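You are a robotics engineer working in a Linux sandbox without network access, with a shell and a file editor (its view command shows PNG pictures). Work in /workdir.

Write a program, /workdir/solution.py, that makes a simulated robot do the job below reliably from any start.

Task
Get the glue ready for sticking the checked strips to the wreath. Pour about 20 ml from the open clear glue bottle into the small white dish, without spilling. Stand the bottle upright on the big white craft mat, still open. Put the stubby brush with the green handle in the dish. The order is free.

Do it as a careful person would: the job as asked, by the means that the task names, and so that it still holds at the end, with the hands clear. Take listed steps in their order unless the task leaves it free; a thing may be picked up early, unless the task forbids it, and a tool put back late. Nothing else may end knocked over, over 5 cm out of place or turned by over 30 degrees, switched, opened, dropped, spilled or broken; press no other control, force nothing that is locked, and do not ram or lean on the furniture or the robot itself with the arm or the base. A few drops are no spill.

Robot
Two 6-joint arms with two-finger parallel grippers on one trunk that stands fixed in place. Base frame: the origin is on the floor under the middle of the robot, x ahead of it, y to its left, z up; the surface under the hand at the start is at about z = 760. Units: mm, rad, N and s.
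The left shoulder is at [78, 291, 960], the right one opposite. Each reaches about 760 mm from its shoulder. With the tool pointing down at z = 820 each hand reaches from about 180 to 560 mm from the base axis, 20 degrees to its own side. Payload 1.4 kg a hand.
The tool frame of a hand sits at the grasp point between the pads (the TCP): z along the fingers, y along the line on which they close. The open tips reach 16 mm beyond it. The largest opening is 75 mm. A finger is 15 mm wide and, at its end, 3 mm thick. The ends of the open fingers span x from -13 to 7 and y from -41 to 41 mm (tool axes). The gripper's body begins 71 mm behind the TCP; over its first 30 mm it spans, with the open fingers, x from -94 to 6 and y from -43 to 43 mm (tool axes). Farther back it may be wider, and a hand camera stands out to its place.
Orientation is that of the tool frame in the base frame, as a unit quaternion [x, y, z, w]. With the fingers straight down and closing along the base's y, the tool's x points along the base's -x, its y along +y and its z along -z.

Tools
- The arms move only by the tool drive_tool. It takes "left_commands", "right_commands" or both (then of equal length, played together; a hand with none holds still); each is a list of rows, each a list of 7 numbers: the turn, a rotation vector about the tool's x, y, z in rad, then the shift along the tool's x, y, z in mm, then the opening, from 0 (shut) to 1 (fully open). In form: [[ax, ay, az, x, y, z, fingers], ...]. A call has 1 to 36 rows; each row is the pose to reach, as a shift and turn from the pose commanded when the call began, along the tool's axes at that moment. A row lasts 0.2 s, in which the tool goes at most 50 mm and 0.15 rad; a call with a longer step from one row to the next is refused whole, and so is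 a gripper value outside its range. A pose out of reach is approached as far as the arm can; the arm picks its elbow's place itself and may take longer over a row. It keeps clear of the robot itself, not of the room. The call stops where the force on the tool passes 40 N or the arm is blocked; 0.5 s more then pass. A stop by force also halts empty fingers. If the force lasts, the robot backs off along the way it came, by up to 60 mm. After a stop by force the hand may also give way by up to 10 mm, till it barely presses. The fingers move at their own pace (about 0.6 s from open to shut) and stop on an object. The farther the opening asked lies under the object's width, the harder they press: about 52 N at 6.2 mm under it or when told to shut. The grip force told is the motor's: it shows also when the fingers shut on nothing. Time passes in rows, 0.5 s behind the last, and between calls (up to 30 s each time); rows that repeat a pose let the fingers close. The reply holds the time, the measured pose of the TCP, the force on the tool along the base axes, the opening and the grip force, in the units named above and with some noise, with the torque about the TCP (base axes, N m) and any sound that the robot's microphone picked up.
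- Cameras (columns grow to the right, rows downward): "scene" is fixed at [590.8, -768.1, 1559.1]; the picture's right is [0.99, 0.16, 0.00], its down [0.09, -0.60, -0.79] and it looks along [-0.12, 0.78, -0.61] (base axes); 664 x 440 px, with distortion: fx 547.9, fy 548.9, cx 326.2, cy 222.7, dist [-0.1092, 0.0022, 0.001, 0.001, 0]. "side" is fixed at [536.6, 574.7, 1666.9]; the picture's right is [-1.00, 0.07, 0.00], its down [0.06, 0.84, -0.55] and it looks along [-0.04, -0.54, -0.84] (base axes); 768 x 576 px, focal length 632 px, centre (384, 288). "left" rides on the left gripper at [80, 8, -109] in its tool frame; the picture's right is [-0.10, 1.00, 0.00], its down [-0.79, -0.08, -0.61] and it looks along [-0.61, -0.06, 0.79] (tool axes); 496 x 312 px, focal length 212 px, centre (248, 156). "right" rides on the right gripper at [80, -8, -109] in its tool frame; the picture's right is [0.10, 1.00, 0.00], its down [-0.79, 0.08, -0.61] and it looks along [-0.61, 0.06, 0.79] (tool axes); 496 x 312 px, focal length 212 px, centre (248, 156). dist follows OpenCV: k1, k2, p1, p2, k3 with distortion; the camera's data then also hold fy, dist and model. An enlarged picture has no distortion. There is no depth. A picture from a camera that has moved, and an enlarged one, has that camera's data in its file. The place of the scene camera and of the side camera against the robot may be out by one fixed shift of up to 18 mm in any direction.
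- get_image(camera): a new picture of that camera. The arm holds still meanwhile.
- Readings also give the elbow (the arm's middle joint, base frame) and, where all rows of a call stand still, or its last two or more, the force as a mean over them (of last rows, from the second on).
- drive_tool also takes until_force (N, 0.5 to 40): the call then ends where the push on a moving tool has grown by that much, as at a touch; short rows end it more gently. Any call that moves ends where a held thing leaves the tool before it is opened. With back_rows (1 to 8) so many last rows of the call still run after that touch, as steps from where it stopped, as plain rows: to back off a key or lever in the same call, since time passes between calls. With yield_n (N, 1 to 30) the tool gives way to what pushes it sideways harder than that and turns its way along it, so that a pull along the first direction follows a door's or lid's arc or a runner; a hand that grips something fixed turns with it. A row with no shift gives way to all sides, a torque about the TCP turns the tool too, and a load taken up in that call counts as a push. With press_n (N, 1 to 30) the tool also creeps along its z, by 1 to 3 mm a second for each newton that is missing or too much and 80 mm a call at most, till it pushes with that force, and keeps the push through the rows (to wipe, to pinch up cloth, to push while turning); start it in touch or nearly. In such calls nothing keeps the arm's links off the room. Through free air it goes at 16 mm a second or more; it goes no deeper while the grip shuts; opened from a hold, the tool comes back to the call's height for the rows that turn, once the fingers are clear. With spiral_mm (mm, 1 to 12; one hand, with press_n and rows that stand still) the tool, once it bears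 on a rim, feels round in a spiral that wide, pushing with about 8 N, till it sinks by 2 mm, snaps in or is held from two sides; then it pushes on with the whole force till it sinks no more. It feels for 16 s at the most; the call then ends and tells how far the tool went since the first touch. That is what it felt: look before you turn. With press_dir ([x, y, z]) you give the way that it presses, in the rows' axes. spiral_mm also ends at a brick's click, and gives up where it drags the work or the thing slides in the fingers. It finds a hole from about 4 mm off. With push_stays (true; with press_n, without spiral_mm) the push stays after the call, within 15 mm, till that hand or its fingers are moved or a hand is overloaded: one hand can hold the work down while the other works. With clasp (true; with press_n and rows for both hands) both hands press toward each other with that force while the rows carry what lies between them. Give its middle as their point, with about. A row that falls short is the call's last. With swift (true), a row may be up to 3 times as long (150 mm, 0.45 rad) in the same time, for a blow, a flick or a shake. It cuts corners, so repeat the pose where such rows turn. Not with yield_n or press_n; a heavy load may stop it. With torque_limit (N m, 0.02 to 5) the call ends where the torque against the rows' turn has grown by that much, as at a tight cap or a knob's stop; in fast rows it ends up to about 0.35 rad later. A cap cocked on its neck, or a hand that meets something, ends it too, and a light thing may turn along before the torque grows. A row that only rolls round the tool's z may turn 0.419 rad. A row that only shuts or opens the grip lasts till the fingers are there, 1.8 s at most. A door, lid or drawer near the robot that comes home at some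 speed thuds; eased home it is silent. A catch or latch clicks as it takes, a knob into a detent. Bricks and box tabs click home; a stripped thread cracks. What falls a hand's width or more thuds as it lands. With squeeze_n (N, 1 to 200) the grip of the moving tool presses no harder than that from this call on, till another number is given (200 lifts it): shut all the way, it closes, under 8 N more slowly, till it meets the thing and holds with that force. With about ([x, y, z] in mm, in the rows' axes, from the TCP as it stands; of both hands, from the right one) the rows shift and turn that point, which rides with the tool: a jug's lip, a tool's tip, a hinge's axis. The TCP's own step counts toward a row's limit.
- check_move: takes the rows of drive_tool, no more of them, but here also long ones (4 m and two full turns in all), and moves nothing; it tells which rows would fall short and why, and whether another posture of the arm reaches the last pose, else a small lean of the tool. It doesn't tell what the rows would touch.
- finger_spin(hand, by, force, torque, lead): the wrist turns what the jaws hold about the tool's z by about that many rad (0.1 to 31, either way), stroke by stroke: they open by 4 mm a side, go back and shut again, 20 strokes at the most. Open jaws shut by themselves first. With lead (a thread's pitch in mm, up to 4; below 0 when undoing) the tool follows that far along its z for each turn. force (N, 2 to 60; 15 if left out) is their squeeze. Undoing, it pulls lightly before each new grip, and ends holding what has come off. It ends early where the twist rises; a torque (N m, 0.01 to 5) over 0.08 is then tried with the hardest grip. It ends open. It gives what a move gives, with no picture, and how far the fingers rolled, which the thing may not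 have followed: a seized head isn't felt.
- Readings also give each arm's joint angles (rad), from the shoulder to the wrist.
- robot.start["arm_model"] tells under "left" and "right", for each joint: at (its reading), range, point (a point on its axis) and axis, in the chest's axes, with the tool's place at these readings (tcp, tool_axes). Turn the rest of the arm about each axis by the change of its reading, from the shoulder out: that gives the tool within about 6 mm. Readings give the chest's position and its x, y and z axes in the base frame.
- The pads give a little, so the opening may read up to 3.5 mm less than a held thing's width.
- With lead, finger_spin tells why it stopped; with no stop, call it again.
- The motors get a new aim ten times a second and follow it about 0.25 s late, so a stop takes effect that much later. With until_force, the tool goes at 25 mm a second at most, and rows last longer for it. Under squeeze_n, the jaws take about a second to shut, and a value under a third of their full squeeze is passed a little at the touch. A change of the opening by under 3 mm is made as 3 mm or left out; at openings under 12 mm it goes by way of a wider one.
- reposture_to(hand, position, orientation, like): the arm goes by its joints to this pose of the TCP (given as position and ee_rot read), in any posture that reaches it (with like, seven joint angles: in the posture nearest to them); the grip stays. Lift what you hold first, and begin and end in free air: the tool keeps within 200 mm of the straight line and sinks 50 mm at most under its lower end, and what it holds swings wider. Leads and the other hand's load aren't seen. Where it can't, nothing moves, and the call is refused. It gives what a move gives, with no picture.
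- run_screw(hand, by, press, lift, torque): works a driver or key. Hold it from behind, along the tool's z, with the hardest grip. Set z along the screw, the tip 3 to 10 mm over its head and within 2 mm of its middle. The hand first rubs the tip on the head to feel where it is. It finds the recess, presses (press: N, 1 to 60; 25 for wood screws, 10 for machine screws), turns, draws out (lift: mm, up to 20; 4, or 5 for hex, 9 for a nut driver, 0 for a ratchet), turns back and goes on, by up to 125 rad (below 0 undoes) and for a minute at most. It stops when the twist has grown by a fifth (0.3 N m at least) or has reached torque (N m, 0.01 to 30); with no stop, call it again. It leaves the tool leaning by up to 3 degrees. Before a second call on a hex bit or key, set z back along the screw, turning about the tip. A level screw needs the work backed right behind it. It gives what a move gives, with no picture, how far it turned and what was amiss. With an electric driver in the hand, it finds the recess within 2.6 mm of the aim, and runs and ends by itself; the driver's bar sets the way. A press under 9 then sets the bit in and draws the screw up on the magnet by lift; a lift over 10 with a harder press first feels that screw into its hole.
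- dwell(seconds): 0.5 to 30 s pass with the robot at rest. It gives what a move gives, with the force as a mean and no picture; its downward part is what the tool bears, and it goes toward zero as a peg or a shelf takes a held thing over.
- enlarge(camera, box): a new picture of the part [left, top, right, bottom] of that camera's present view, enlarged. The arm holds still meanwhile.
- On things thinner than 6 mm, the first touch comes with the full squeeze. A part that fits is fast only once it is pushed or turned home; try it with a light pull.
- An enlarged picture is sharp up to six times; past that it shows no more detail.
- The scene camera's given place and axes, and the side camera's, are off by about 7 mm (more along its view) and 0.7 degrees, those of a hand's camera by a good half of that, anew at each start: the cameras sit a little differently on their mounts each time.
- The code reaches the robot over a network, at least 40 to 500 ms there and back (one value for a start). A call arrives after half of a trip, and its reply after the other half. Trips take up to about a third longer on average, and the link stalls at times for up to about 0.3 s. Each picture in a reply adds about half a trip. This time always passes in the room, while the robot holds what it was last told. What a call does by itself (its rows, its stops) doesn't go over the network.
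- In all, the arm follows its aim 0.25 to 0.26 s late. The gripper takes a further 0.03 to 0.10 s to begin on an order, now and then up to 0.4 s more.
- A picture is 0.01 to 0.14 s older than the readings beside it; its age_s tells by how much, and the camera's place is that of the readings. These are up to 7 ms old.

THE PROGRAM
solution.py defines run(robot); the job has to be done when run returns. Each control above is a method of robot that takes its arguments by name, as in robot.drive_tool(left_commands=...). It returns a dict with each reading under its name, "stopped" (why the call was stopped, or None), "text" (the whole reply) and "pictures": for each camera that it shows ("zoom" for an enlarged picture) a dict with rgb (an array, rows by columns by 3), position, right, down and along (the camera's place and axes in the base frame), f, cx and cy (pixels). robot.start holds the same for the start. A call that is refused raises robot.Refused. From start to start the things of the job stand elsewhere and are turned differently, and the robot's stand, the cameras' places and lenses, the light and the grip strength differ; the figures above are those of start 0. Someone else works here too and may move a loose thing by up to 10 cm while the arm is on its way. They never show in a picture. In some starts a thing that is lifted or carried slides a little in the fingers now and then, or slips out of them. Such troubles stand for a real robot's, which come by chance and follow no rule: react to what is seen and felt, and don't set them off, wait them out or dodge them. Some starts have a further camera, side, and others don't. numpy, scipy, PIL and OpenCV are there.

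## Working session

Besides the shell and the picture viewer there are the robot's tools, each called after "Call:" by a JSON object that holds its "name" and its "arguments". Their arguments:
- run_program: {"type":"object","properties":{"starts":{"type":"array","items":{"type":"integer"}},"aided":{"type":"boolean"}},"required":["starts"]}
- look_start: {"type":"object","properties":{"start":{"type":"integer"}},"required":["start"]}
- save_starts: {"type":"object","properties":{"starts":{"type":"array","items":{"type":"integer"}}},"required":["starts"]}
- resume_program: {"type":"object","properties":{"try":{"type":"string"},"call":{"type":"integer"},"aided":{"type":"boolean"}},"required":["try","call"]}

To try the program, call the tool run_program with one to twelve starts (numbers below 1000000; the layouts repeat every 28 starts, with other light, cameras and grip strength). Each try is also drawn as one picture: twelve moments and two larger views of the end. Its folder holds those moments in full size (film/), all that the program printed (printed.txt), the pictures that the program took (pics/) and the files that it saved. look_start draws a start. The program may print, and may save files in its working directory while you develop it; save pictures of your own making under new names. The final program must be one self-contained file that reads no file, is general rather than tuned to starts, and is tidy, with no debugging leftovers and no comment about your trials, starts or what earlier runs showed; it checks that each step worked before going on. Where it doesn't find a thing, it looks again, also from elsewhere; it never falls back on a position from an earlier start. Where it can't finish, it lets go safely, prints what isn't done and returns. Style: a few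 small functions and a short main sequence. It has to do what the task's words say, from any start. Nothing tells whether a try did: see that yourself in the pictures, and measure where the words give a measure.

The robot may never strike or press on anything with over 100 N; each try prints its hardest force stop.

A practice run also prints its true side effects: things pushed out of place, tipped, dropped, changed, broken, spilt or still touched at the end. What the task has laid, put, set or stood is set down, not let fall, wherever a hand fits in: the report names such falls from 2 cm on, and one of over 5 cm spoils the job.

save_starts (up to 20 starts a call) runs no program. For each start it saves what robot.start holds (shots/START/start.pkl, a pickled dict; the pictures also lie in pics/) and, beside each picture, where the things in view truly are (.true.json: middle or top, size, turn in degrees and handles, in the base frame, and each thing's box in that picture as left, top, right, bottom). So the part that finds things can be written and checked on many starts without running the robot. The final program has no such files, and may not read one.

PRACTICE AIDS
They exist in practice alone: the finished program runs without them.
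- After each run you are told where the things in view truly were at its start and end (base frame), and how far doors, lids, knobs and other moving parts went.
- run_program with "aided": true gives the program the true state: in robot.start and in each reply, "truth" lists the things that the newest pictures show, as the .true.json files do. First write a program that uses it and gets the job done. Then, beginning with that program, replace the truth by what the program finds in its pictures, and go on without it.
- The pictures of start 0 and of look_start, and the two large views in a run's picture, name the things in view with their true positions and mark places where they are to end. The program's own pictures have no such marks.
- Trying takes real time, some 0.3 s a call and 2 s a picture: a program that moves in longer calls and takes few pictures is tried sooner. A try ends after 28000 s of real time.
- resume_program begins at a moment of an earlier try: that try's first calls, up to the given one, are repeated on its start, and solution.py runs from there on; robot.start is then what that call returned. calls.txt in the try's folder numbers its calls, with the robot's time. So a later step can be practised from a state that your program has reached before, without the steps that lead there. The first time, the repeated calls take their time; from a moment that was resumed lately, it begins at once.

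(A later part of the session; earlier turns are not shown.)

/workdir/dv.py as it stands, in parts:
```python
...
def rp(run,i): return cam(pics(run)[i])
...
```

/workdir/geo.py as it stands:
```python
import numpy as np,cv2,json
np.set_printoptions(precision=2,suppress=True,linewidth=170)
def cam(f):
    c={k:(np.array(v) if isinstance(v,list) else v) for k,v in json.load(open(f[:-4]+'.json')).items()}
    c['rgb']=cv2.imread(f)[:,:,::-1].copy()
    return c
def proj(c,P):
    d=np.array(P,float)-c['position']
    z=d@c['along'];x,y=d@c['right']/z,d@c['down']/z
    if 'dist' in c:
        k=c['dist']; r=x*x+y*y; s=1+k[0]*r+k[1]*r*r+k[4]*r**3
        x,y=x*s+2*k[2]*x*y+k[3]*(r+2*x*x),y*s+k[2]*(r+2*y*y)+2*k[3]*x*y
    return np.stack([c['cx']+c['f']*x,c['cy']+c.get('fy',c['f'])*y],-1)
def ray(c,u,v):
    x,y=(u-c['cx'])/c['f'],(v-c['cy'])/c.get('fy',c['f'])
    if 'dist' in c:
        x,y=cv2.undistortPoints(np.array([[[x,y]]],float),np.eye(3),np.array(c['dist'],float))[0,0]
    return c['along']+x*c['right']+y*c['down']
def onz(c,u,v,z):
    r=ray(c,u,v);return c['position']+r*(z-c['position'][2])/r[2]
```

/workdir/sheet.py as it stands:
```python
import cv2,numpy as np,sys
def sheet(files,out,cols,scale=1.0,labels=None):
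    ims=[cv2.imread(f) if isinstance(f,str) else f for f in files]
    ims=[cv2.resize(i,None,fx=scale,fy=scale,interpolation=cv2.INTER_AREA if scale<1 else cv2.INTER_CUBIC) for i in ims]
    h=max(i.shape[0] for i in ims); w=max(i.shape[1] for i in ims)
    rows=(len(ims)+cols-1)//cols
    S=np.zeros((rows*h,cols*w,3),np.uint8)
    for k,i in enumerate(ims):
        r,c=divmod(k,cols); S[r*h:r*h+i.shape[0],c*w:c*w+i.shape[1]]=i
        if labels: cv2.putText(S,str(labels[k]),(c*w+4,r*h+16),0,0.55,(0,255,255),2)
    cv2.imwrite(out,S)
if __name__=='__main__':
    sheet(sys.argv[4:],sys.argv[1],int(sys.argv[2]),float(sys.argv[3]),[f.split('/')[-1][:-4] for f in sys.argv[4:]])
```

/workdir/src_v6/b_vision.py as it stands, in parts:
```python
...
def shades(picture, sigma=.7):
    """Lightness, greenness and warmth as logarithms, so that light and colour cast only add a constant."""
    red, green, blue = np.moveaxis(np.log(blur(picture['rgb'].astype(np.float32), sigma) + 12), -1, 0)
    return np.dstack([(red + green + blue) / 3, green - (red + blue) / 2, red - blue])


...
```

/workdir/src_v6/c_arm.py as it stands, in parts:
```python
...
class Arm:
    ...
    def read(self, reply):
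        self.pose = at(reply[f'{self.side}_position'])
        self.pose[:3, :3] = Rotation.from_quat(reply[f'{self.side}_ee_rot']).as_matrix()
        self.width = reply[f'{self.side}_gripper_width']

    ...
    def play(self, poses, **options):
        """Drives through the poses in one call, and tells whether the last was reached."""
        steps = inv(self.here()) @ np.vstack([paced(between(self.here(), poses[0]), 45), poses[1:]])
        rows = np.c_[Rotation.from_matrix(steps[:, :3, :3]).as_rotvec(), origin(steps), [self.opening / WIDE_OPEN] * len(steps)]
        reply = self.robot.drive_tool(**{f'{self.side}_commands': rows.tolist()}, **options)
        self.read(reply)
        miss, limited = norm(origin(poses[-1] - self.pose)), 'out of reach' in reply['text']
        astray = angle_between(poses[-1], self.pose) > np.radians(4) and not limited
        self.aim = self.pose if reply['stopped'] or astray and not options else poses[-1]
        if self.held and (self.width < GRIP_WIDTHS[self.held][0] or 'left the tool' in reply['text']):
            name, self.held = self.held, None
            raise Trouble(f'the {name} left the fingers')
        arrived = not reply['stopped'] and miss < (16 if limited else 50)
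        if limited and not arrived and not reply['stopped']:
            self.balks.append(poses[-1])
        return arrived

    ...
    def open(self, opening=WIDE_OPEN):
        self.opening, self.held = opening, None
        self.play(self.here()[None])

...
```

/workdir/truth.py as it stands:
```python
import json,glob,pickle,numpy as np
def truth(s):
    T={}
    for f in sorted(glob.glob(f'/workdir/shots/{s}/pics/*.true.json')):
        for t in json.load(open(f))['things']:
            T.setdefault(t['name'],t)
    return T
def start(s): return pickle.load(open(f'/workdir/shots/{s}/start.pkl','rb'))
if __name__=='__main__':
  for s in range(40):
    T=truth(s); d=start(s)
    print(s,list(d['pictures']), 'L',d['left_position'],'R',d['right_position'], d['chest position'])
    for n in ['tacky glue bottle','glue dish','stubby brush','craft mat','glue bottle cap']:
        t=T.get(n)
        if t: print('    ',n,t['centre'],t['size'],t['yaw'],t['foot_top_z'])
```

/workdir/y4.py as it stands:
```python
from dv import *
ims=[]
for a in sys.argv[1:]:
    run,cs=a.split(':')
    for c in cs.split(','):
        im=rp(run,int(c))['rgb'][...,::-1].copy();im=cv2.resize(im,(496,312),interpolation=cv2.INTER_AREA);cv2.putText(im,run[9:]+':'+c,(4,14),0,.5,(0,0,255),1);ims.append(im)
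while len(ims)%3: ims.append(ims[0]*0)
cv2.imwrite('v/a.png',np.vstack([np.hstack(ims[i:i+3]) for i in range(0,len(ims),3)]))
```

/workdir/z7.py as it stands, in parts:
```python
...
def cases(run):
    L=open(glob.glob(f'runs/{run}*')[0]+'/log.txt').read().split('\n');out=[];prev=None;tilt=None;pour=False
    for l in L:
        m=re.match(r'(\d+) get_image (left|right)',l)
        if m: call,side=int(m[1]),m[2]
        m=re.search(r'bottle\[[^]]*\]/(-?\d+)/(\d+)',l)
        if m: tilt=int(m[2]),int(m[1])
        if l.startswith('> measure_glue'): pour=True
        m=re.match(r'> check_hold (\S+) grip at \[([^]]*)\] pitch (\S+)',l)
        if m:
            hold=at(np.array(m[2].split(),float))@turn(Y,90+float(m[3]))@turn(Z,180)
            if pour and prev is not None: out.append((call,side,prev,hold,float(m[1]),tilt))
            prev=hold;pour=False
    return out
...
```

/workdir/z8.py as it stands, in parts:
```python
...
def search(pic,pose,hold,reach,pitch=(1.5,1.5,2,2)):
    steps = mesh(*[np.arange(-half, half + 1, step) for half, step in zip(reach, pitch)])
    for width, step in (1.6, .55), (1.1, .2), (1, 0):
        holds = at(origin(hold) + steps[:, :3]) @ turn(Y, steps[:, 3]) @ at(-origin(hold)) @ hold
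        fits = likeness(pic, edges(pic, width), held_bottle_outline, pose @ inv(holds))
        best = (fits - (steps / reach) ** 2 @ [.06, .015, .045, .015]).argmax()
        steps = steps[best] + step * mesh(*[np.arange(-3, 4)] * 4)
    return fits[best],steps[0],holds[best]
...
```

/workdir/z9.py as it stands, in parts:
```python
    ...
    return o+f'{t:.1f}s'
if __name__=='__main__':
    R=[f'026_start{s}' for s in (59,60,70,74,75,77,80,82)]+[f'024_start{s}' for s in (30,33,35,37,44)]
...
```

```bash
cd /workdir; n=$(grep -n "squee=5" runs/028_start33/log.txt | head -1 | cut -d: -f1); sed -n "$((n-22)),${n}p" runs/028_start33/log.txt | grep -v "locate dish" | cut -c1-100; grep -B6 -A2 "was held up" runs/028_start33/log.txt | cut -c1-170; python3 y4.py 028_start33:93,96,103 028_start34:100 028_start14:178 028_start80:83
```

```text
> locate bottle 0.63 [566. -44. 760.] yaw0
84 t244 l 18r [342 425 967] F [0 0 -1] w 49.9 err [-3 -4 -2] 0.7d
85 t248 l 18r [261 -39 921] F [0 0 -1] w 49.9 err [1 2 2] 0.5d
86 get_image left
> find_brush 0.96 [257.4 -75.7 766.] yaw-100
> offset [13.1 -31.3 6.] view 1.00
> hover brush left 74 [0 0 85 0] ease [43.9 43.1 18.5]
87 t251 l 7r [262 -70 832] F [1 1 2] w 49.9 err [4 -2 3] 0.9d
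88 get_image left
> find_brush 0.97 [252.7 -67.8 766.] yaw-102
> offset [8.4 -23.4 6.] view 1.00
89 t252 l 3r [253 -59 806] F [1 -3 2] w 49.9 err [-1 1 -5] 0.6d
90 t253 l 1r [254 -59 809] F [-1 3 -1] w 49.9 err [-1 2 -3] 0.7d
91 t254 l 1r [254 -61 812] F [0 3 -1] w 49.9 err [0 -1 0] 0.6d
92 t258 l 18r [256 -65 791] F [0 -1 5] w 49.9 press=3 err [1 -4 -22] 0.8d
93 t263 l 18r [256 -65 790] F [0 -1 6] w 49.9 press=3 err [0 0 0] 0.8d
94 get_image left brush[257 -55 767]/-99/1
> find_brush 0.91 [252.2 -56.1 774.6] yaw-99
> offset [7.8 -11.7 14.6] view 1.00
95 t264 l 2r [250 -51 782] F [-1 0 2] w 49.9 err [-4 -2 -9] 0.6d
96 t265 l 1r [252 -46 783] F [0 0 0] w 49.9 err [-1 3 -8] 0.4d
97 t266 l 1r [254 -47 788] F [0 -2 -3] w 49.9 err [0 1 -2] 0.7d
98 t272 l 12r [254 -49 787] F [-1 1 7] w 13.9 press=3 squee=5 err [1 -2 -2] 0.2d
51 t142 r 8r [598 -92 863] F [-4 -1 -1] w 43.7 err [0 0 2] 0.6d
52 t147 r 18r [600 -92 835] F [-1 0 4] w 43.7 press=3 err [2 1 -28] 0.4d
53 t151 r 18r [602 -91 835] F [-3 -1 4] w 43.7 press=3 err [1 0 0] 0.9d
54 t152 r 1r [602 -91 826] F [-1 -1 3] w 74.6 err [0 0 -9] 0.7d
55 t155 r 10r [575 -76 870] F [9 7 -2] w 74.6 err [-1 -5 -22] 1.4d
56 t156 r 7r [573 -74 939] F [1 0 1] w 74.6 right LIMIT: row 5 (row 5: the arm can't take that pose from this posture; short by 8.0 mm and 0.0 rad) err [-4 -3 -28] 1.1d
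stand_bottle: the right arm was held up
57 t161 r 22r [323 -604 1000] F [7 -4 3] w 74.6 err [3 2 0] 0.5d
58 t166 r 21r [-12 -511 980] F [1 -3 0] w 74.6 err [-1 -1 3] 0.7dTraceback (most recent call last):
  File "/workdir/y4.py", line 6, in <module>
    im=rp(run,int(c))['rgb'][...,::-1].copy();im=cv2.resize(im,(496,312),interpolation=cv2.INTER_AREA);cv2.putText(im,run[9:]+':'+c,(4,14),0,.5,(0,0,255),1);ims.append(im)
       ~~^^^^^^^^^^^^
  File "/workdir/dv.py", line 11, in rp
    def rp(run,i): return cam(pics(run)[i])
                              ~~~~~~~~~^^^
KeyError: 93
```

```bash
cd /workdir; python3 y4.py 028_start33:88,94,103 028_start34:100 028_start14:178 028_start80:83; grep "brush\[" runs/028_start33/log.txt | sed -E 's/^([0-9]+) .*(brush\[[^]]*\][-0-9/]*).*/\1 \2/' | tr '\n' ' '
```

```text
1 brush[276 -29 767]/-77/0 2 brush[276 -29 767]/-77/0 65 brush[214 -38 767]/-91/0 69 brush[190 -41 767]/-98/0 83 brush[257 -55 767]/-99/0 94 brush[257 -55 767]/-99/1 103 brush[365 97 873]/22/93 105 brush[380 81 849]/23/93 114 brush[286 100 791]/23/91 120 brush[286 100 791]/23/91 121 brush[286 100 791]/23/91 122 brush[286 100 791]/23/91 123 brush[286 100 791]/23/91 
```

View /workdir/v/a.png

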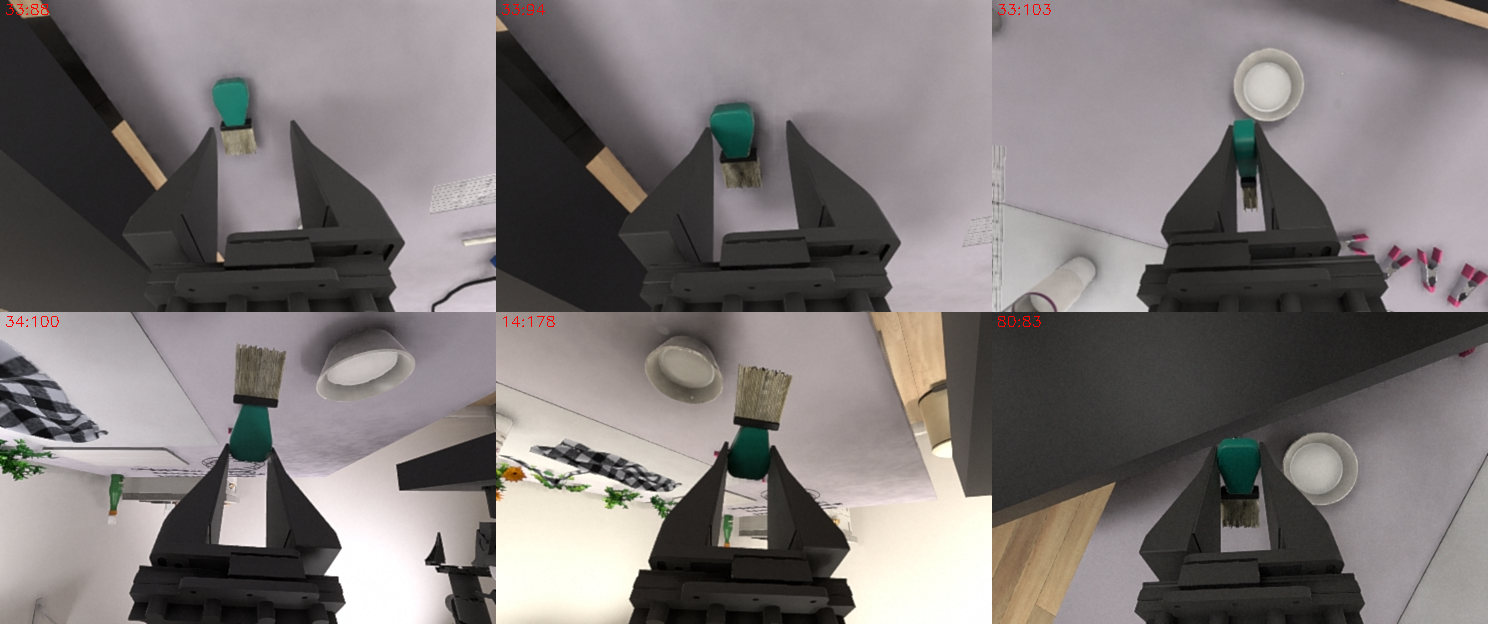

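```bash
cd /workdir; cat > q1.py <<'EOF'
from dv import *
import re
def held(run):
    L=open(f'runs/{run}/log.txt').read().split('\n');out=[];on=False;t=None;side=None
    for l in L:
        if re.search(r'squee\w*=(5|12)\b',l): on=True;out.append([])
        elif on and (re.search(r' w (49|50|74|75|0|1)\.',l) or l.startswith('put_b') and 'left the' in l): on=False
        m=re.match(r'(\d+) get_image (left|right)',l)
        b=re.search(r'brush\[[^]]*\]/(-?\d+)/(\d+)',l)
        if b: t=int(b[2])
        if on and m: out[-1].append((int(m[1]),t))
    return [o for o in out if o]
def teal(pic):
    _,g,w=cv2.split(shades(pic));g=g-np.median(g);w=w-np.median(w)
    return np.minimum(g,-w/1.5)
if __name__=='__main__':
    ims=[]
    import os
    for run in sorted(r for r in os.listdir('runs') if r[:3] in('024','026','028')):
        for o in held(run):
            if len(o)<2: continue
            for c,t in o[-2:]:
                pic=rp(run,c);m=(teal(pic)>.1).astype(np.uint8);H,W=m.shape
                im=pic['rgb'][...,::-1].copy();im[(cv2.dilate(m,None)-m)>0]=(0,0,255)
                u=int(pic['cx']);v=int(pic['cy']);im=im[max(v-130,0):,u-40:u+40][:200].copy();cv2.putText(im,f'{run[2]}/{run[9:]} {t}',(1,195),0,.4,(0,255,255),1);ims.append(im)
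    while len(ims)%18: ims.append(ims[0]*0)
    cv2.imwrite('v/a.png',np.vstack([np.hstack(ims[i:i+18]) for i in range(0,len(ims),18)]))
EOF
python3 q1.py
```

```text
(no output)
```

View /workdir/v/a.png

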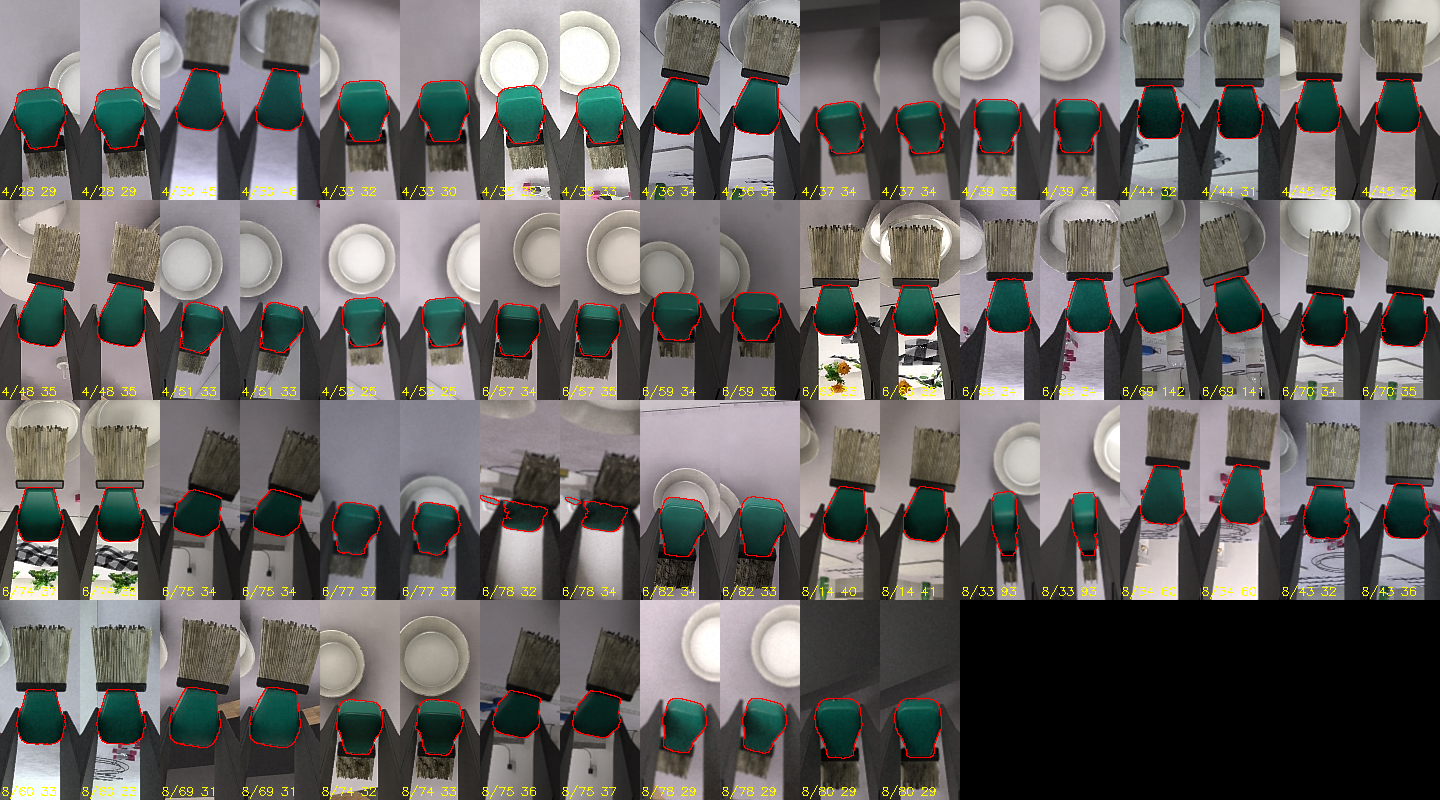

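```bash
cd /workdir && wc -l src/*.py && cat src/a_geometry.py src/c_arm.py
```

```text
  140 src/a_geometry.py
  250 src/b_vision.py
  304 src/c_arm.py
  331 src/d_steps.py
   46 src/e_main.py
 1071 total
"""Pours 20 ml of glue into the dish, stands the bottle on the mat and puts the brush in the dish.

Lengths are in mm. A pose is a 4 x 4 frame, and a hold is the tool's frame within a thing's frame.
"""
import cv2
import numpy as np
from numpy.linalg import inv, norm
from scipy import ndimage, optimize
from scipy.spatial.transform import Rotation

X, Y, Z = np.eye(3)
TABLE = 760.
PORTION = 20.
BOTTLE_RADIUS, BOTTLE_HEIGHT, PURPLE_BAND = 22.5, 116., 66.
BOTTLE_PROFILE = [82, 94, 98, 104.5, 107], [22.5, 19.6, 18, 12, 10.2]
DISH_RADIUS, DISH_HEIGHT = 37.3, 28.5
MAT_SIZE = np.array([638., 429.])
CLUTTER_HEIGHT, CAP_HEIGHT = 28., 38.

SHOULDERS = {'left': np.array([60., 300, 960]), 'right': np.array([60., -300, 960])}
UPPER_ARM, FOREARM, WRIST, ELBOW_OFFSET = 264., 252.2, 74., .2402
JOINT_RANGE = np.array([[-2.5, -1.536, .035, -1.536, -1.536, -2.059], [2.5, 2.059, 3.054, 1.536, 1.536, 2.059]])
CROSSBAR_MIDDLE, CROSSBAR_HALF = np.array([45., 0, 827]), np.array([115., 436, 37])
WIDE_OPEN, SAG = 75., 6.


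class Trouble(Exception):
    """A step did not work."""


# ---------------------------------------------------------------- frames and kinematics

def at(position):
    """Frames that only shift."""
    frame = np.tile(np.eye(4), np.shape(position)[:-1] + (1, 1))
    frame[..., :3, 3] = position
    return frame


def turn(axis, degrees):
    """Frames that only turn."""
    frame = np.tile(np.eye(4), (np.size(degrees), 1, 1))
    frame[:, :3, :3] = Rotation.from_rotvec(np.outer(np.radians(degrees), axis)).as_matrix()
    return frame.reshape(np.shape(degrees) + (4, 4))


def origin(frame):
    return frame[..., :3, 3]


def carry(frame, points):
    """Points of a frame in the coordinates that the frame is given in."""
    return points @ np.swapaxes(frame[..., :3, :3], -1, -2) + origin(frame)[..., None, :]


def angle_between(frame, other):
    return Rotation.from_matrix((inv(frame) @ other)[..., :3, :3]).magnitude()


def lifted(poses, *heights):
    """Each of the poses at each of the heights above it."""
    return at(np.outer(heights, Z)) @ poses[..., None, :, :]


def bearing(angle):
    return np.stack([np.cos(angle), np.sin(angle), np.zeros_like(angle)], -1)


def mesh(*axes):
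    """Every combination of the values, one to a row."""
    return np.stack(np.meshgrid(*axes, indexing='ij'), -1).reshape(-1, len(axes))


def inverse(side, tool):
    """Joint angles for tool poses, and the play left to the limits (mm of reach, 0.01 rad of a joint)."""
    x, y, z = (tool[..., :3, k] for k in range(3))
    hand = origin(tool) - 166.3 * z - 44 * x - SHOULDERS[side]
    yaw = np.arctan2(hand[..., 1], hand[..., 0])
    out = bearing(yaw)
    swing = np.arcsin(np.clip(z[..., 1] * out[..., 0] - z[..., 0] * out[..., 1], -1, 1))
    dip = (np.arctan2(-z[..., 2], (z * out).sum(-1)) + 2) % (2 * np.pi) - 2
    ahead = norm(hand[..., :2], axis=-1) - 20 - WRIST * np.cos(dip)
    above = hand[..., 2] + WRIST * np.sin(dip)
    span = np.hypot(ahead, above)
    bend = np.arccos(np.clip((span ** 2 - UPPER_ARM ** 2 - FOREARM ** 2) / (2 * UPPER_ARM * FOREARM), -1, 1))
    lift = np.arctan2(ahead, above) - np.arctan2(FOREARM * np.sin(bend), UPPER_ARM + FOREARM * np.cos(bend))
    under = -np.sin(dip)[..., None] * out - np.cos(dip)[..., None] * Z
    roll = np.arctan2(-(y * under).sum(-1), (x * under).sum(-1))
    elbow = bend + ELBOW_OFFSET
    joints = np.stack([yaw, lift, elbow, dip + np.pi / 2 - lift - elbow, swing, roll], -1)
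    play = 100 * np.minimum(joints - JOINT_RANGE[0], JOINT_RANGE[1] - joints).min(-1)
    return joints, np.minimum(play, UPPER_ARM + FOREARM - span)


def forward(side, joints):
    """Tool poses for joint angles, and the middles of six balls round the elbow, forearm and wrist."""
    yaw, lift, bend, flex, swing, roll = np.moveaxis(joints, -1, 0)
    out = bearing(yaw)

    def link(lean):
        return np.sin(lean)[..., None] * out + np.cos(lean)[..., None] * Z

    elbow = SHOULDERS[side] + 20 * out + UPPER_ARM * link(lift)
    wrist = elbow + FOREARM * link(lift + bend - ELBOW_OFFSET)
    lean = lift + bend + flex
    hand = wrist + WRIST * link(lean)
    tool = (at(hand) @ turn(Z, np.degrees(yaw)) @ turn(Y, np.degrees(lean)) @ turn(X, -np.degrees(swing))
            @ turn(Z, np.degrees(roll)) @ at([44, 0, 166.3]))
    forearm = [wrist + share * (elbow - wrist) for share in (0, .3, .65, 1)]
    return tool, np.stack([hand, hand + 58 * link(lean - np.pi / 2), *forearm], -2)


def hand_balls(opening):
    """Rows of x, y, z and radius that fill the hand, the four at the fingertips first."""
    finger = np.array([[-3, 3, 10, 7], [-5, 8, -12, 13], [-8, 13, -45, 17], [-35, 10, -40, 16],
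                       [-65, 9, -52, 13], [-90, 9, -52, 12]]) + [0, opening / 2, 0, 0]
    half = np.vstack([finger, [[-15, 27, -82, 26], [-72, 27, -82, 26]]])
    middle = [[-44, 0, -115, 34], [25, 0, -113, 12], [55, 0, -113, 12], [86, 0, -118, 21]]
    return np.vstack([np.hstack([half, half * [1, -1, 1, 1]]).reshape(-1, 4), middle])


def from_crossbar(points):
    """How far points are from the bar that carries the robot's shoulders."""
    return norm(np.maximum(np.abs(points - CROSSBAR_MIDDLE) - CROSSBAR_HALF, 0), axis=-1)


def between(start, goal):
    """Close-set poses along the straight way."""
    share = np.linspace(0, 1, 200)
    twist = Rotation.from_matrix(start[:3, :3].T @ goal[:3, :3]).as_rotvec()
    return at(share[:, None] * (origin(goal) - origin(start))) @ start @ turn(twist, np.degrees(share))


def paced(path, stride):
    """Thins close-set poses to steps of at most this many mm, with a radian counting as 350."""
    length = np.cumsum(np.maximum(norm(origin(path[1:] - path[:-1]), axis=1), 350 * angle_between(path[1:], path[:-1])))
    marks = np.linspace(0, length[-1], int(length[-1] / stride) + 2)[1:]
    return path[1:][np.searchsorted(length, marks - 1e-9)]


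# ---------------------------------------------------------------- the arms and what they have seen

GRIP_WIDTHS = {'bottle': (34, 50), 'brush': (8, 36)}
THING_BALLS = {'bottle': np.array([[0, 0, 20, 23], [0, 0, 50, 23], [0, 0, 80, 22], [0, 0, 106, 12]]),
               'brush': np.array([[-8, 0, 7, 14], [18, 0, 7, 14], [42, 0, 7, 14]]),
               'dish': np.c_[DISH_RADIUS * bearing(np.arange(12) * np.pi / 6) + DISH_HEIGHT * Z, np.ones(12)]}


def loaded_hand(name, hold):
    thing = THING_BALLS[name]
    return np.vstack([hand_balls(GRIP_WIDTHS[name][1] - 5), np.c_[carry(inv(hold), thing[:, :3]), thing[:, 3]]])


def liking(ease):
    """More ease is better, but ever less so."""
    return np.minimum(ease, 25 * np.tanh(ease / 25))


class Arm:
    """One arm: its measured pose, the pose it was last told, what it holds, and the poses it could not reach."""

    def __init__(self, robot, side):
        self.robot, self.side = robot, side
        self.opening, self.held, self.hold, self.taken_at, self.balks = WIDE_OPEN, None, None, None, []
        self.read(robot.start)
        self.aim, picture = self.pose, robot.start['pictures'][side]
        self.camera = {**picture, 'position': origin(inv(self.pose) @ at(picture['position'])),
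                       **{axis: picture[axis] @ self.pose[:3, :3] for axis in ('right', 'down', 'along')}}

    def read(self, reply):
        self.pose = at(reply[f'{self.side}_position'])
        self.pose[:3, :3] = Rotation.from_quat(reply[f'{self.side}_ee_rot']).as_matrix()
        self.width = reply[f'{self.side}_gripper_width']

    def here(self):
        """The measured place with the told axes; starting every move from it takes out the sag."""
        return at(origin(self.pose) - origin(self.aim)) @ self.aim

    def play(self, poses, **options):
        """Drives through the poses in one call, and tells whether the last was reached."""
        steps = inv(self.here()) @ np.vstack([paced(between(self.here(), poses[0]), 45), poses[1:]])
        rows = np.c_[Rotation.from_matrix(steps[:, :3, :3]).as_rotvec(), origin(steps), [self.opening / WIDE_OPEN] * len(steps)]
        reply = self.robot.drive_tool(**{f'{self.side}_commands': rows.tolist()}, **options)
        self.read(reply)
        miss, limited = norm(origin(poses[-1] - self.pose)), 'out of reach' in reply['text']
        astray = angle_between(poses[-1], self.pose) > np.radians(4) and not limited
        self.aim = self.pose if reply['stopped'] or astray and not options else poses[-1]
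        if self.held and (self.width < GRIP_WIDTHS[self.held][0] or 'left the tool' in reply['text']):
            name, self.held = self.held, None
            raise Trouble(f'the {name} left the fingers')
        arrived = not reply['stopped'] and miss < (16 if limited else 50)
        if limited and not arrived and not reply['stopped']:
            self.balks.append(poses[-1])
        return arrived

    def follow(self, path, stride):
        poses = paced(path, stride)
        for part in np.array_split(poses, len(poses) // 25 + 1):
            if not self.play(part):
                raise Trouble(f'the {self.side} arm was held up')

    def glide(self, goal, stride=15):
        self.follow(between(self.here(), goal), stride)

    def settle(self, goal, tolerance, stride=10):
        """Goes straight to the goal and nudges the tool till the readings agree."""
        for _ in range(4):
            self.glide(goal, stride)
            if norm(origin(self.pose) - origin(goal)) < tolerance:
                return

    def rise(self, height):
        """Lifts a lower tool straight up to this height over the table, as far as the arm can."""
        lack = TABLE + height - origin(self.pose)[2]
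        if lack > 20:
            self.play(paced(between(self.here(), at(lack * Z) @ self.here()), 12))

    def press(self, poses, **options):
        """Drives through the poses while the tool creeps down till it bears lightly on something."""
        return self.play(poses, press_n=3, press_dir=(-Z @ self.aim[:3, :3]).tolist(), **options)

    def touch_down(self, depth):
        """Lowers the tool, by about this depth at most, till it sinks no more."""
        lowest = origin(self.pose)[2] - depth
        while origin(self.pose)[2] > lowest:
            before = origin(self.pose)[2]
            self.press(np.array([self.here()] * 18))
            if origin(self.pose)[2] > before - 2:
                return
        raise Trouble('nothing was felt under the hand')

    def open(self, opening=WIDE_OPEN):
        self.opening, self.held = opening, None
        self.play(self.here()[None])

    def grip(self, name, hold):
        self.opening = 0
        if name == 'brush':
            self.press(np.array([self.here()] * 12), squeeze_n=5)
        else:
            self.play(self.here()[None], squeeze_n=25)
        narrowest, widest = GRIP_WIDTHS[name]
        if not narrowest < self.width < widest:
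            raise Trouble(f'the fingers missed the {name}')
        self.held, self.hold, self.taken_at = name, hold, self.here() @ inv(hold)

    def look(self):
        return self.robot.get_image(camera=self.side)['pictures'][self.side]

    def body(self):
        """Balls that fill the hand and what it holds."""
        return loaded_hand(self.held, self.hold) if self.held else hand_balls(self.opening)


class Bench:
    """The robot and its chart of the table. The hands find the charted things shifted by the offset."""

    def __init__(self, robot):
        self.robot = robot
        self.arms = [Arm(robot, side) for side in SHOULDERS]
        self.things, self.obstacles, self.offset, self.eye = {}, {}, np.zeros(3), np.zeros(3)
        self.poured, self.dry_floor, self.brush_arm, self.misses = 0., None, None, 0

    def place(self, name):
        return at(self.offset) @ self.things[name]

    def ease(self, arm, tools, body, floor=-50):
        """The mm that each tool pose leaves to the joints' limits, the robot, the table and what is on it."""
        joints, play = inverse(arm.side, tools)
        for balk in arm.balks:
            play = np.minimum(play, norm((tools - balk) @ [0, 0, 100, 1], axis=-1) - 30)
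        within = play > 0
        if not within.any():
            return play - 20
        centres = np.hstack([carry(tools[within], body[:, :3]), forward(arm.side, joints[within])[1]])
        radii = np.r_[body[:, 3], 34, 40, 42, 34, 34, 45]
        fingertips, forearm = np.arange(len(radii)) < 4, np.arange(len(radii)) >= len(radii) - 3
        charted = centres - self.offset
        height = charted[..., 2] - TABLE
        gaps = [from_crossbar(centres) - 5 * fingertips, height - floor, height + 50 * fingertips]
        gaps += [norm((centres - shoulder)[..., :2], axis=-1) - 50 + 500 * forearm for shoulder in SHOULDERS.values()]
        for name, (distance, top) in self.obstacles.items():
            above = height - top + 70 * fingertips * (name == 'clutter')
            gaps.append(np.hypot(look_up(distance, charted), np.maximum(above, 0)))
        gaps = np.vstack([(np.array(gaps) - radii).min(-1), 1.5 * play[within]])
        play = play - 20
        play[within] = -4 * np.logaddexp.reduce(-gaps / 4)
        return play

    def view(self, arm, name, tools):
        """The share of the thing that the hand camera would see from each tool pose."""
        marks, body = carry(inv(tools) @ self.place(name), THING_BALLS[name][:, :3]), arm.body()
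        middle = np.array([arm.camera['cx'], arm.camera['cy']])
        seen = (np.abs(project(arm.camera, marks) - middle) < middle - 16).all(-1)
        for share in np.linspace(.3, 1, 20):
            points = arm.camera['position'] + share * (marks - arm.camera['position'])
            seen &= (norm(points[..., None, :] - body[:, :3], axis=-1) > body[:, 3]).all(-1)
            seen &= from_crossbar(carry(tools, points)) > 6
        return seen.mean(-1)

    def viewpoints(self, arm, name, near):
        """Takes the hand in turn to three places round about this pose, those that show the thing best."""
        shifts = mesh(np.arange(-90, 91, 15), np.arange(-90, 91, 15), [0, 20])
        tools = at(shifts) @ near
        view = ndimage.uniform_filter(self.view(arm, name, tools).reshape(13, 13, 2), (3, 3, 1)).ravel()
        merit = 80 * view + 3 * np.minimum(self.ease(arm, tools, arm.body()), 10) - norm(shifts, axis=1) / 3
        for _ in range(3):
            self.travel(arm, tools[merit.argmax()])
            yield arm.look()
            merit[norm(shifts - shifts[merit.argmax()], axis=1) < 50] = -np.inf

    def travel(self, arm, goal):
        """Takes the tool to the goal by the joints, bending the way round whatever is near."""
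        share = np.linspace(0, 1, 241)[:, None, None]
        bulges = np.random.default_rng(0).normal(size=(500, 6)) * np.linspace(0, .7, 500)[:, None]
        start, end = inverse(arm.side, arm.here())[0], inverse(arm.side, goal)[0]
        ways = start + share * (end - start) + 4 * share * (1 - share) * bulges
        tools = forward(arm.side, ways[::10])[0]
        ease = self.ease(arm, tools, arm.body(), CAP_HEIGHT if arm.held else BOTTLE_HEIGHT)
        if arm.held == 'bottle':
            ease = np.minimum(ease, 3 * (58 - np.degrees(np.arccos(np.clip((tools @ inv(arm.hold))[..., 2, 2], -1, 1)))))
        slack = 100 * share[::10, 0]
        lack = (np.minimum(np.minimum(ease[0] + slack, ease[-1] + slack[::-1]), 30) - ease).max(0)
        best = (lack + 8 * norm(bulges, axis=1)).argmin()
        if lack[best] > 25:
            raise Trouble(f'the {arm.side} arm has no clear way')
        arm.follow(forward(arm.side, ways[:, best])[0], 25 if arm.held else 36)

    def park(self, arm):
        """Swings an empty arm up and back beside its shoulder, out of the cameras' sight."""
        rest = forward(arm.side, np.array([1.9 * np.sign(SHOULDERS[arm.side][1]), -.2, 2, 1.15, 0, 0]))[0]
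        if not arm.held and norm(origin(arm.pose) - origin(rest)) > 40:
            arm.rise(180)
            self.travel(arm, rest)

    def fixed_views(self):
        for arm in self.arms:
            self.park(arm)
        for camera in sorted({'scene', 'side'} & set(self.robot.start['pictures'])):
            yield self.robot.get_image(camera=camera)['pictures'][camera]

    def hand_views(self):
        for arm in self.arms:
            outward = np.sign(SHOULDERS[arm.side][1])
            for yaw in [] if arm.held else [.9, .2, -.5]:
                self.travel(arm, forward(arm.side, np.array([outward * yaw, .15, 1.35, 1.4, 0, 0]))[0])
                yield arm.look()
            self.park(arm)

    def survey(self, *names):
        """Finds the things and charts the table, with the hand cameras too if the fixed ones aren't sure."""
        pictures, frames, sureness, thorough = [], [], [], self.misses % 3 == 2
        for views in self.fixed_views, self.hand_views:
            for picture in views():
                found = [FINDERS[name][0](picture) for name in names]
                pictures.append(picture)
                frames.append([frame for frame, _ in found])
                sureness.append([score / FINDERS[name][1] for name, (_, score) in zip(names, found)])
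                if min(sureness[-1]) > 1.25 and not thorough:
                    break
            missing = [name for name, sure in zip(names, np.max(sureness, 0)) if sure < 1]
            if not missing and not thorough:
                break
        for arm in self.arms:
            self.park(arm)
        if missing:
            raise Trouble(f'the {missing[0]} was not found')
        main = np.min(sureness, 1).argmax()
        self.things = {name: frames[main if sureness[main][k] >= 1 else np.argmax(sureness, 0)[k]][k] for k, name in enumerate(names)}
        trusted = not self.misses and np.allclose(self.eye, pictures[main]['position'])
        self.offset, self.eye = SAG * Z + trusted * self.offset * (X + Y), pictures[main]['position']
        self.obstacles = {'clutter': (distance_from(find_clutter(pictures[main])), CLUTTER_HEIGHT)}
        self.chart_caps(pictures[main])
        if 'brush' in names:
            self.fence()

    def fence(self):
        """Charts the bottle and the dish as things to keep clear of."""
        for name, radius, top in ('bottle', BOTTLE_RADIUS + 10, BOTTLE_HEIGHT), ('dish', DISH_RADIUS, DISH_HEIGHT):
            self.obstacles[name] = norm(GROUND - origin(self.things[name]), axis=-1) - radius, top

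    def chart_caps(self, picture):
        caps = find_caps(picture)
        for name, middle, radius in ('bottle', 0, 25), ('dish', 0, 45), ('brush', 18, 38):
            if name in self.things:
                caps &= norm(GROUND - origin(self.things[name] @ at(middle * X)), axis=-1) > radius
        known = self.obstacles.get('caps', (np.inf,))[0]
        self.obstacles['caps'] = np.minimum(known, distance_from(caps) - 5), CAP_HEIGHT

    def sight(self, arm, name, reach, near=None):
        """Finds a thing again with the hand camera, from here or from near a pose; gives the picture and its frame."""
        expected, least = self.place(name), {'bottle': .55, 'dish': .65, 'brush': .45}[name]
        for picture in [arm.look()] if near is None else self.viewpoints(arm, name, near):
            if name == 'brush':
                frame, score = find_brush(picture, self.offset[2])
            else:
                frame, score = locate(picture, bottle_outline if name == 'bottle' else dish_outline, expected, (reach, reach, 24), 7)
            if score > least and norm(origin(frame) - origin(expected)) < 1.5 * reach:
                self.rechart(name, frame)
                if not arm.held and reach > 40:
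                    self.chart_caps({**picture, 'position': picture['position'] - self.offset})
                if name == 'brush' and norm(origin(frame) - origin(self.place('dish'))) < 150:
                    self.rechart_dish(picture)
                return picture, frame
        self.misses += 1
        raise Trouble(f'the {name} is not where it was seen')

    def rechart(self, name, frame):
        """Takes the way from a thing's charted place to this frame as more offset or, if it is too long, as a move."""
        anchor = at({'bottle': PURPLE_BAND, 'dish': DISH_HEIGHT, 'brush': 0}[name] * Z)
        shift = origin(frame @ anchor) - origin(self.place(name) @ anchor)
        moved = shift * (X + Y) * (norm((self.offset + shift)[:2]) > 42)
        self.offset = self.offset + shift - moved
        if name == 'bottle':
            self.offset[2] = np.clip(self.offset[2], SAG - 12, SAG + 16)
        self.things[name] = at(-self.offset) @ frame if name == 'brush' else at(moved) @ self.things[name]

    def rechart_dish(self, picture):
        """Moves the dish on the chart to where a hand's picture shows it, if it does."""
        frame, score = locate(picture, dish_outline, self.place('dish'), (30, 30, 4))
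        if score > .75:
            self.things['dish'] = at((origin(frame) - origin(self.place('dish'))) * (X + Y)) @ self.things['dish']
            self.fence()

    def rate(self, arm, name, ways, body):
        """The ease and the merit of each way, given as a row of tool poses in the thing's frame."""
        tools = self.place(name) @ ways
        ease = self.ease(arm, tools, body).min(1)
        return ease, liking(ease) + 20 * self.view(arm, name, tools[:, :3]).mean(1)

    def hover(self, arm, name, ways, body, cost=0):
        """Takes the best way to its first pose and looks, till the choice stands; gives the way's number."""
        choice = None
        for _ in range(4):
            ease, merit = self.rate(arm, name, ways, body)
            merit -= cost
            if choice is not None and (ease[choice] > 12 or merit[choice] > merit.max() - 3):
                break
            choice = merit.argmax()
            self.sight(arm, name, 52, self.place(name) @ ways[choice, 0])
        self.misses = 0
        if ease[choice] < -14:
            raise Trouble(f'the {name} is out of reach')
        return choice
```

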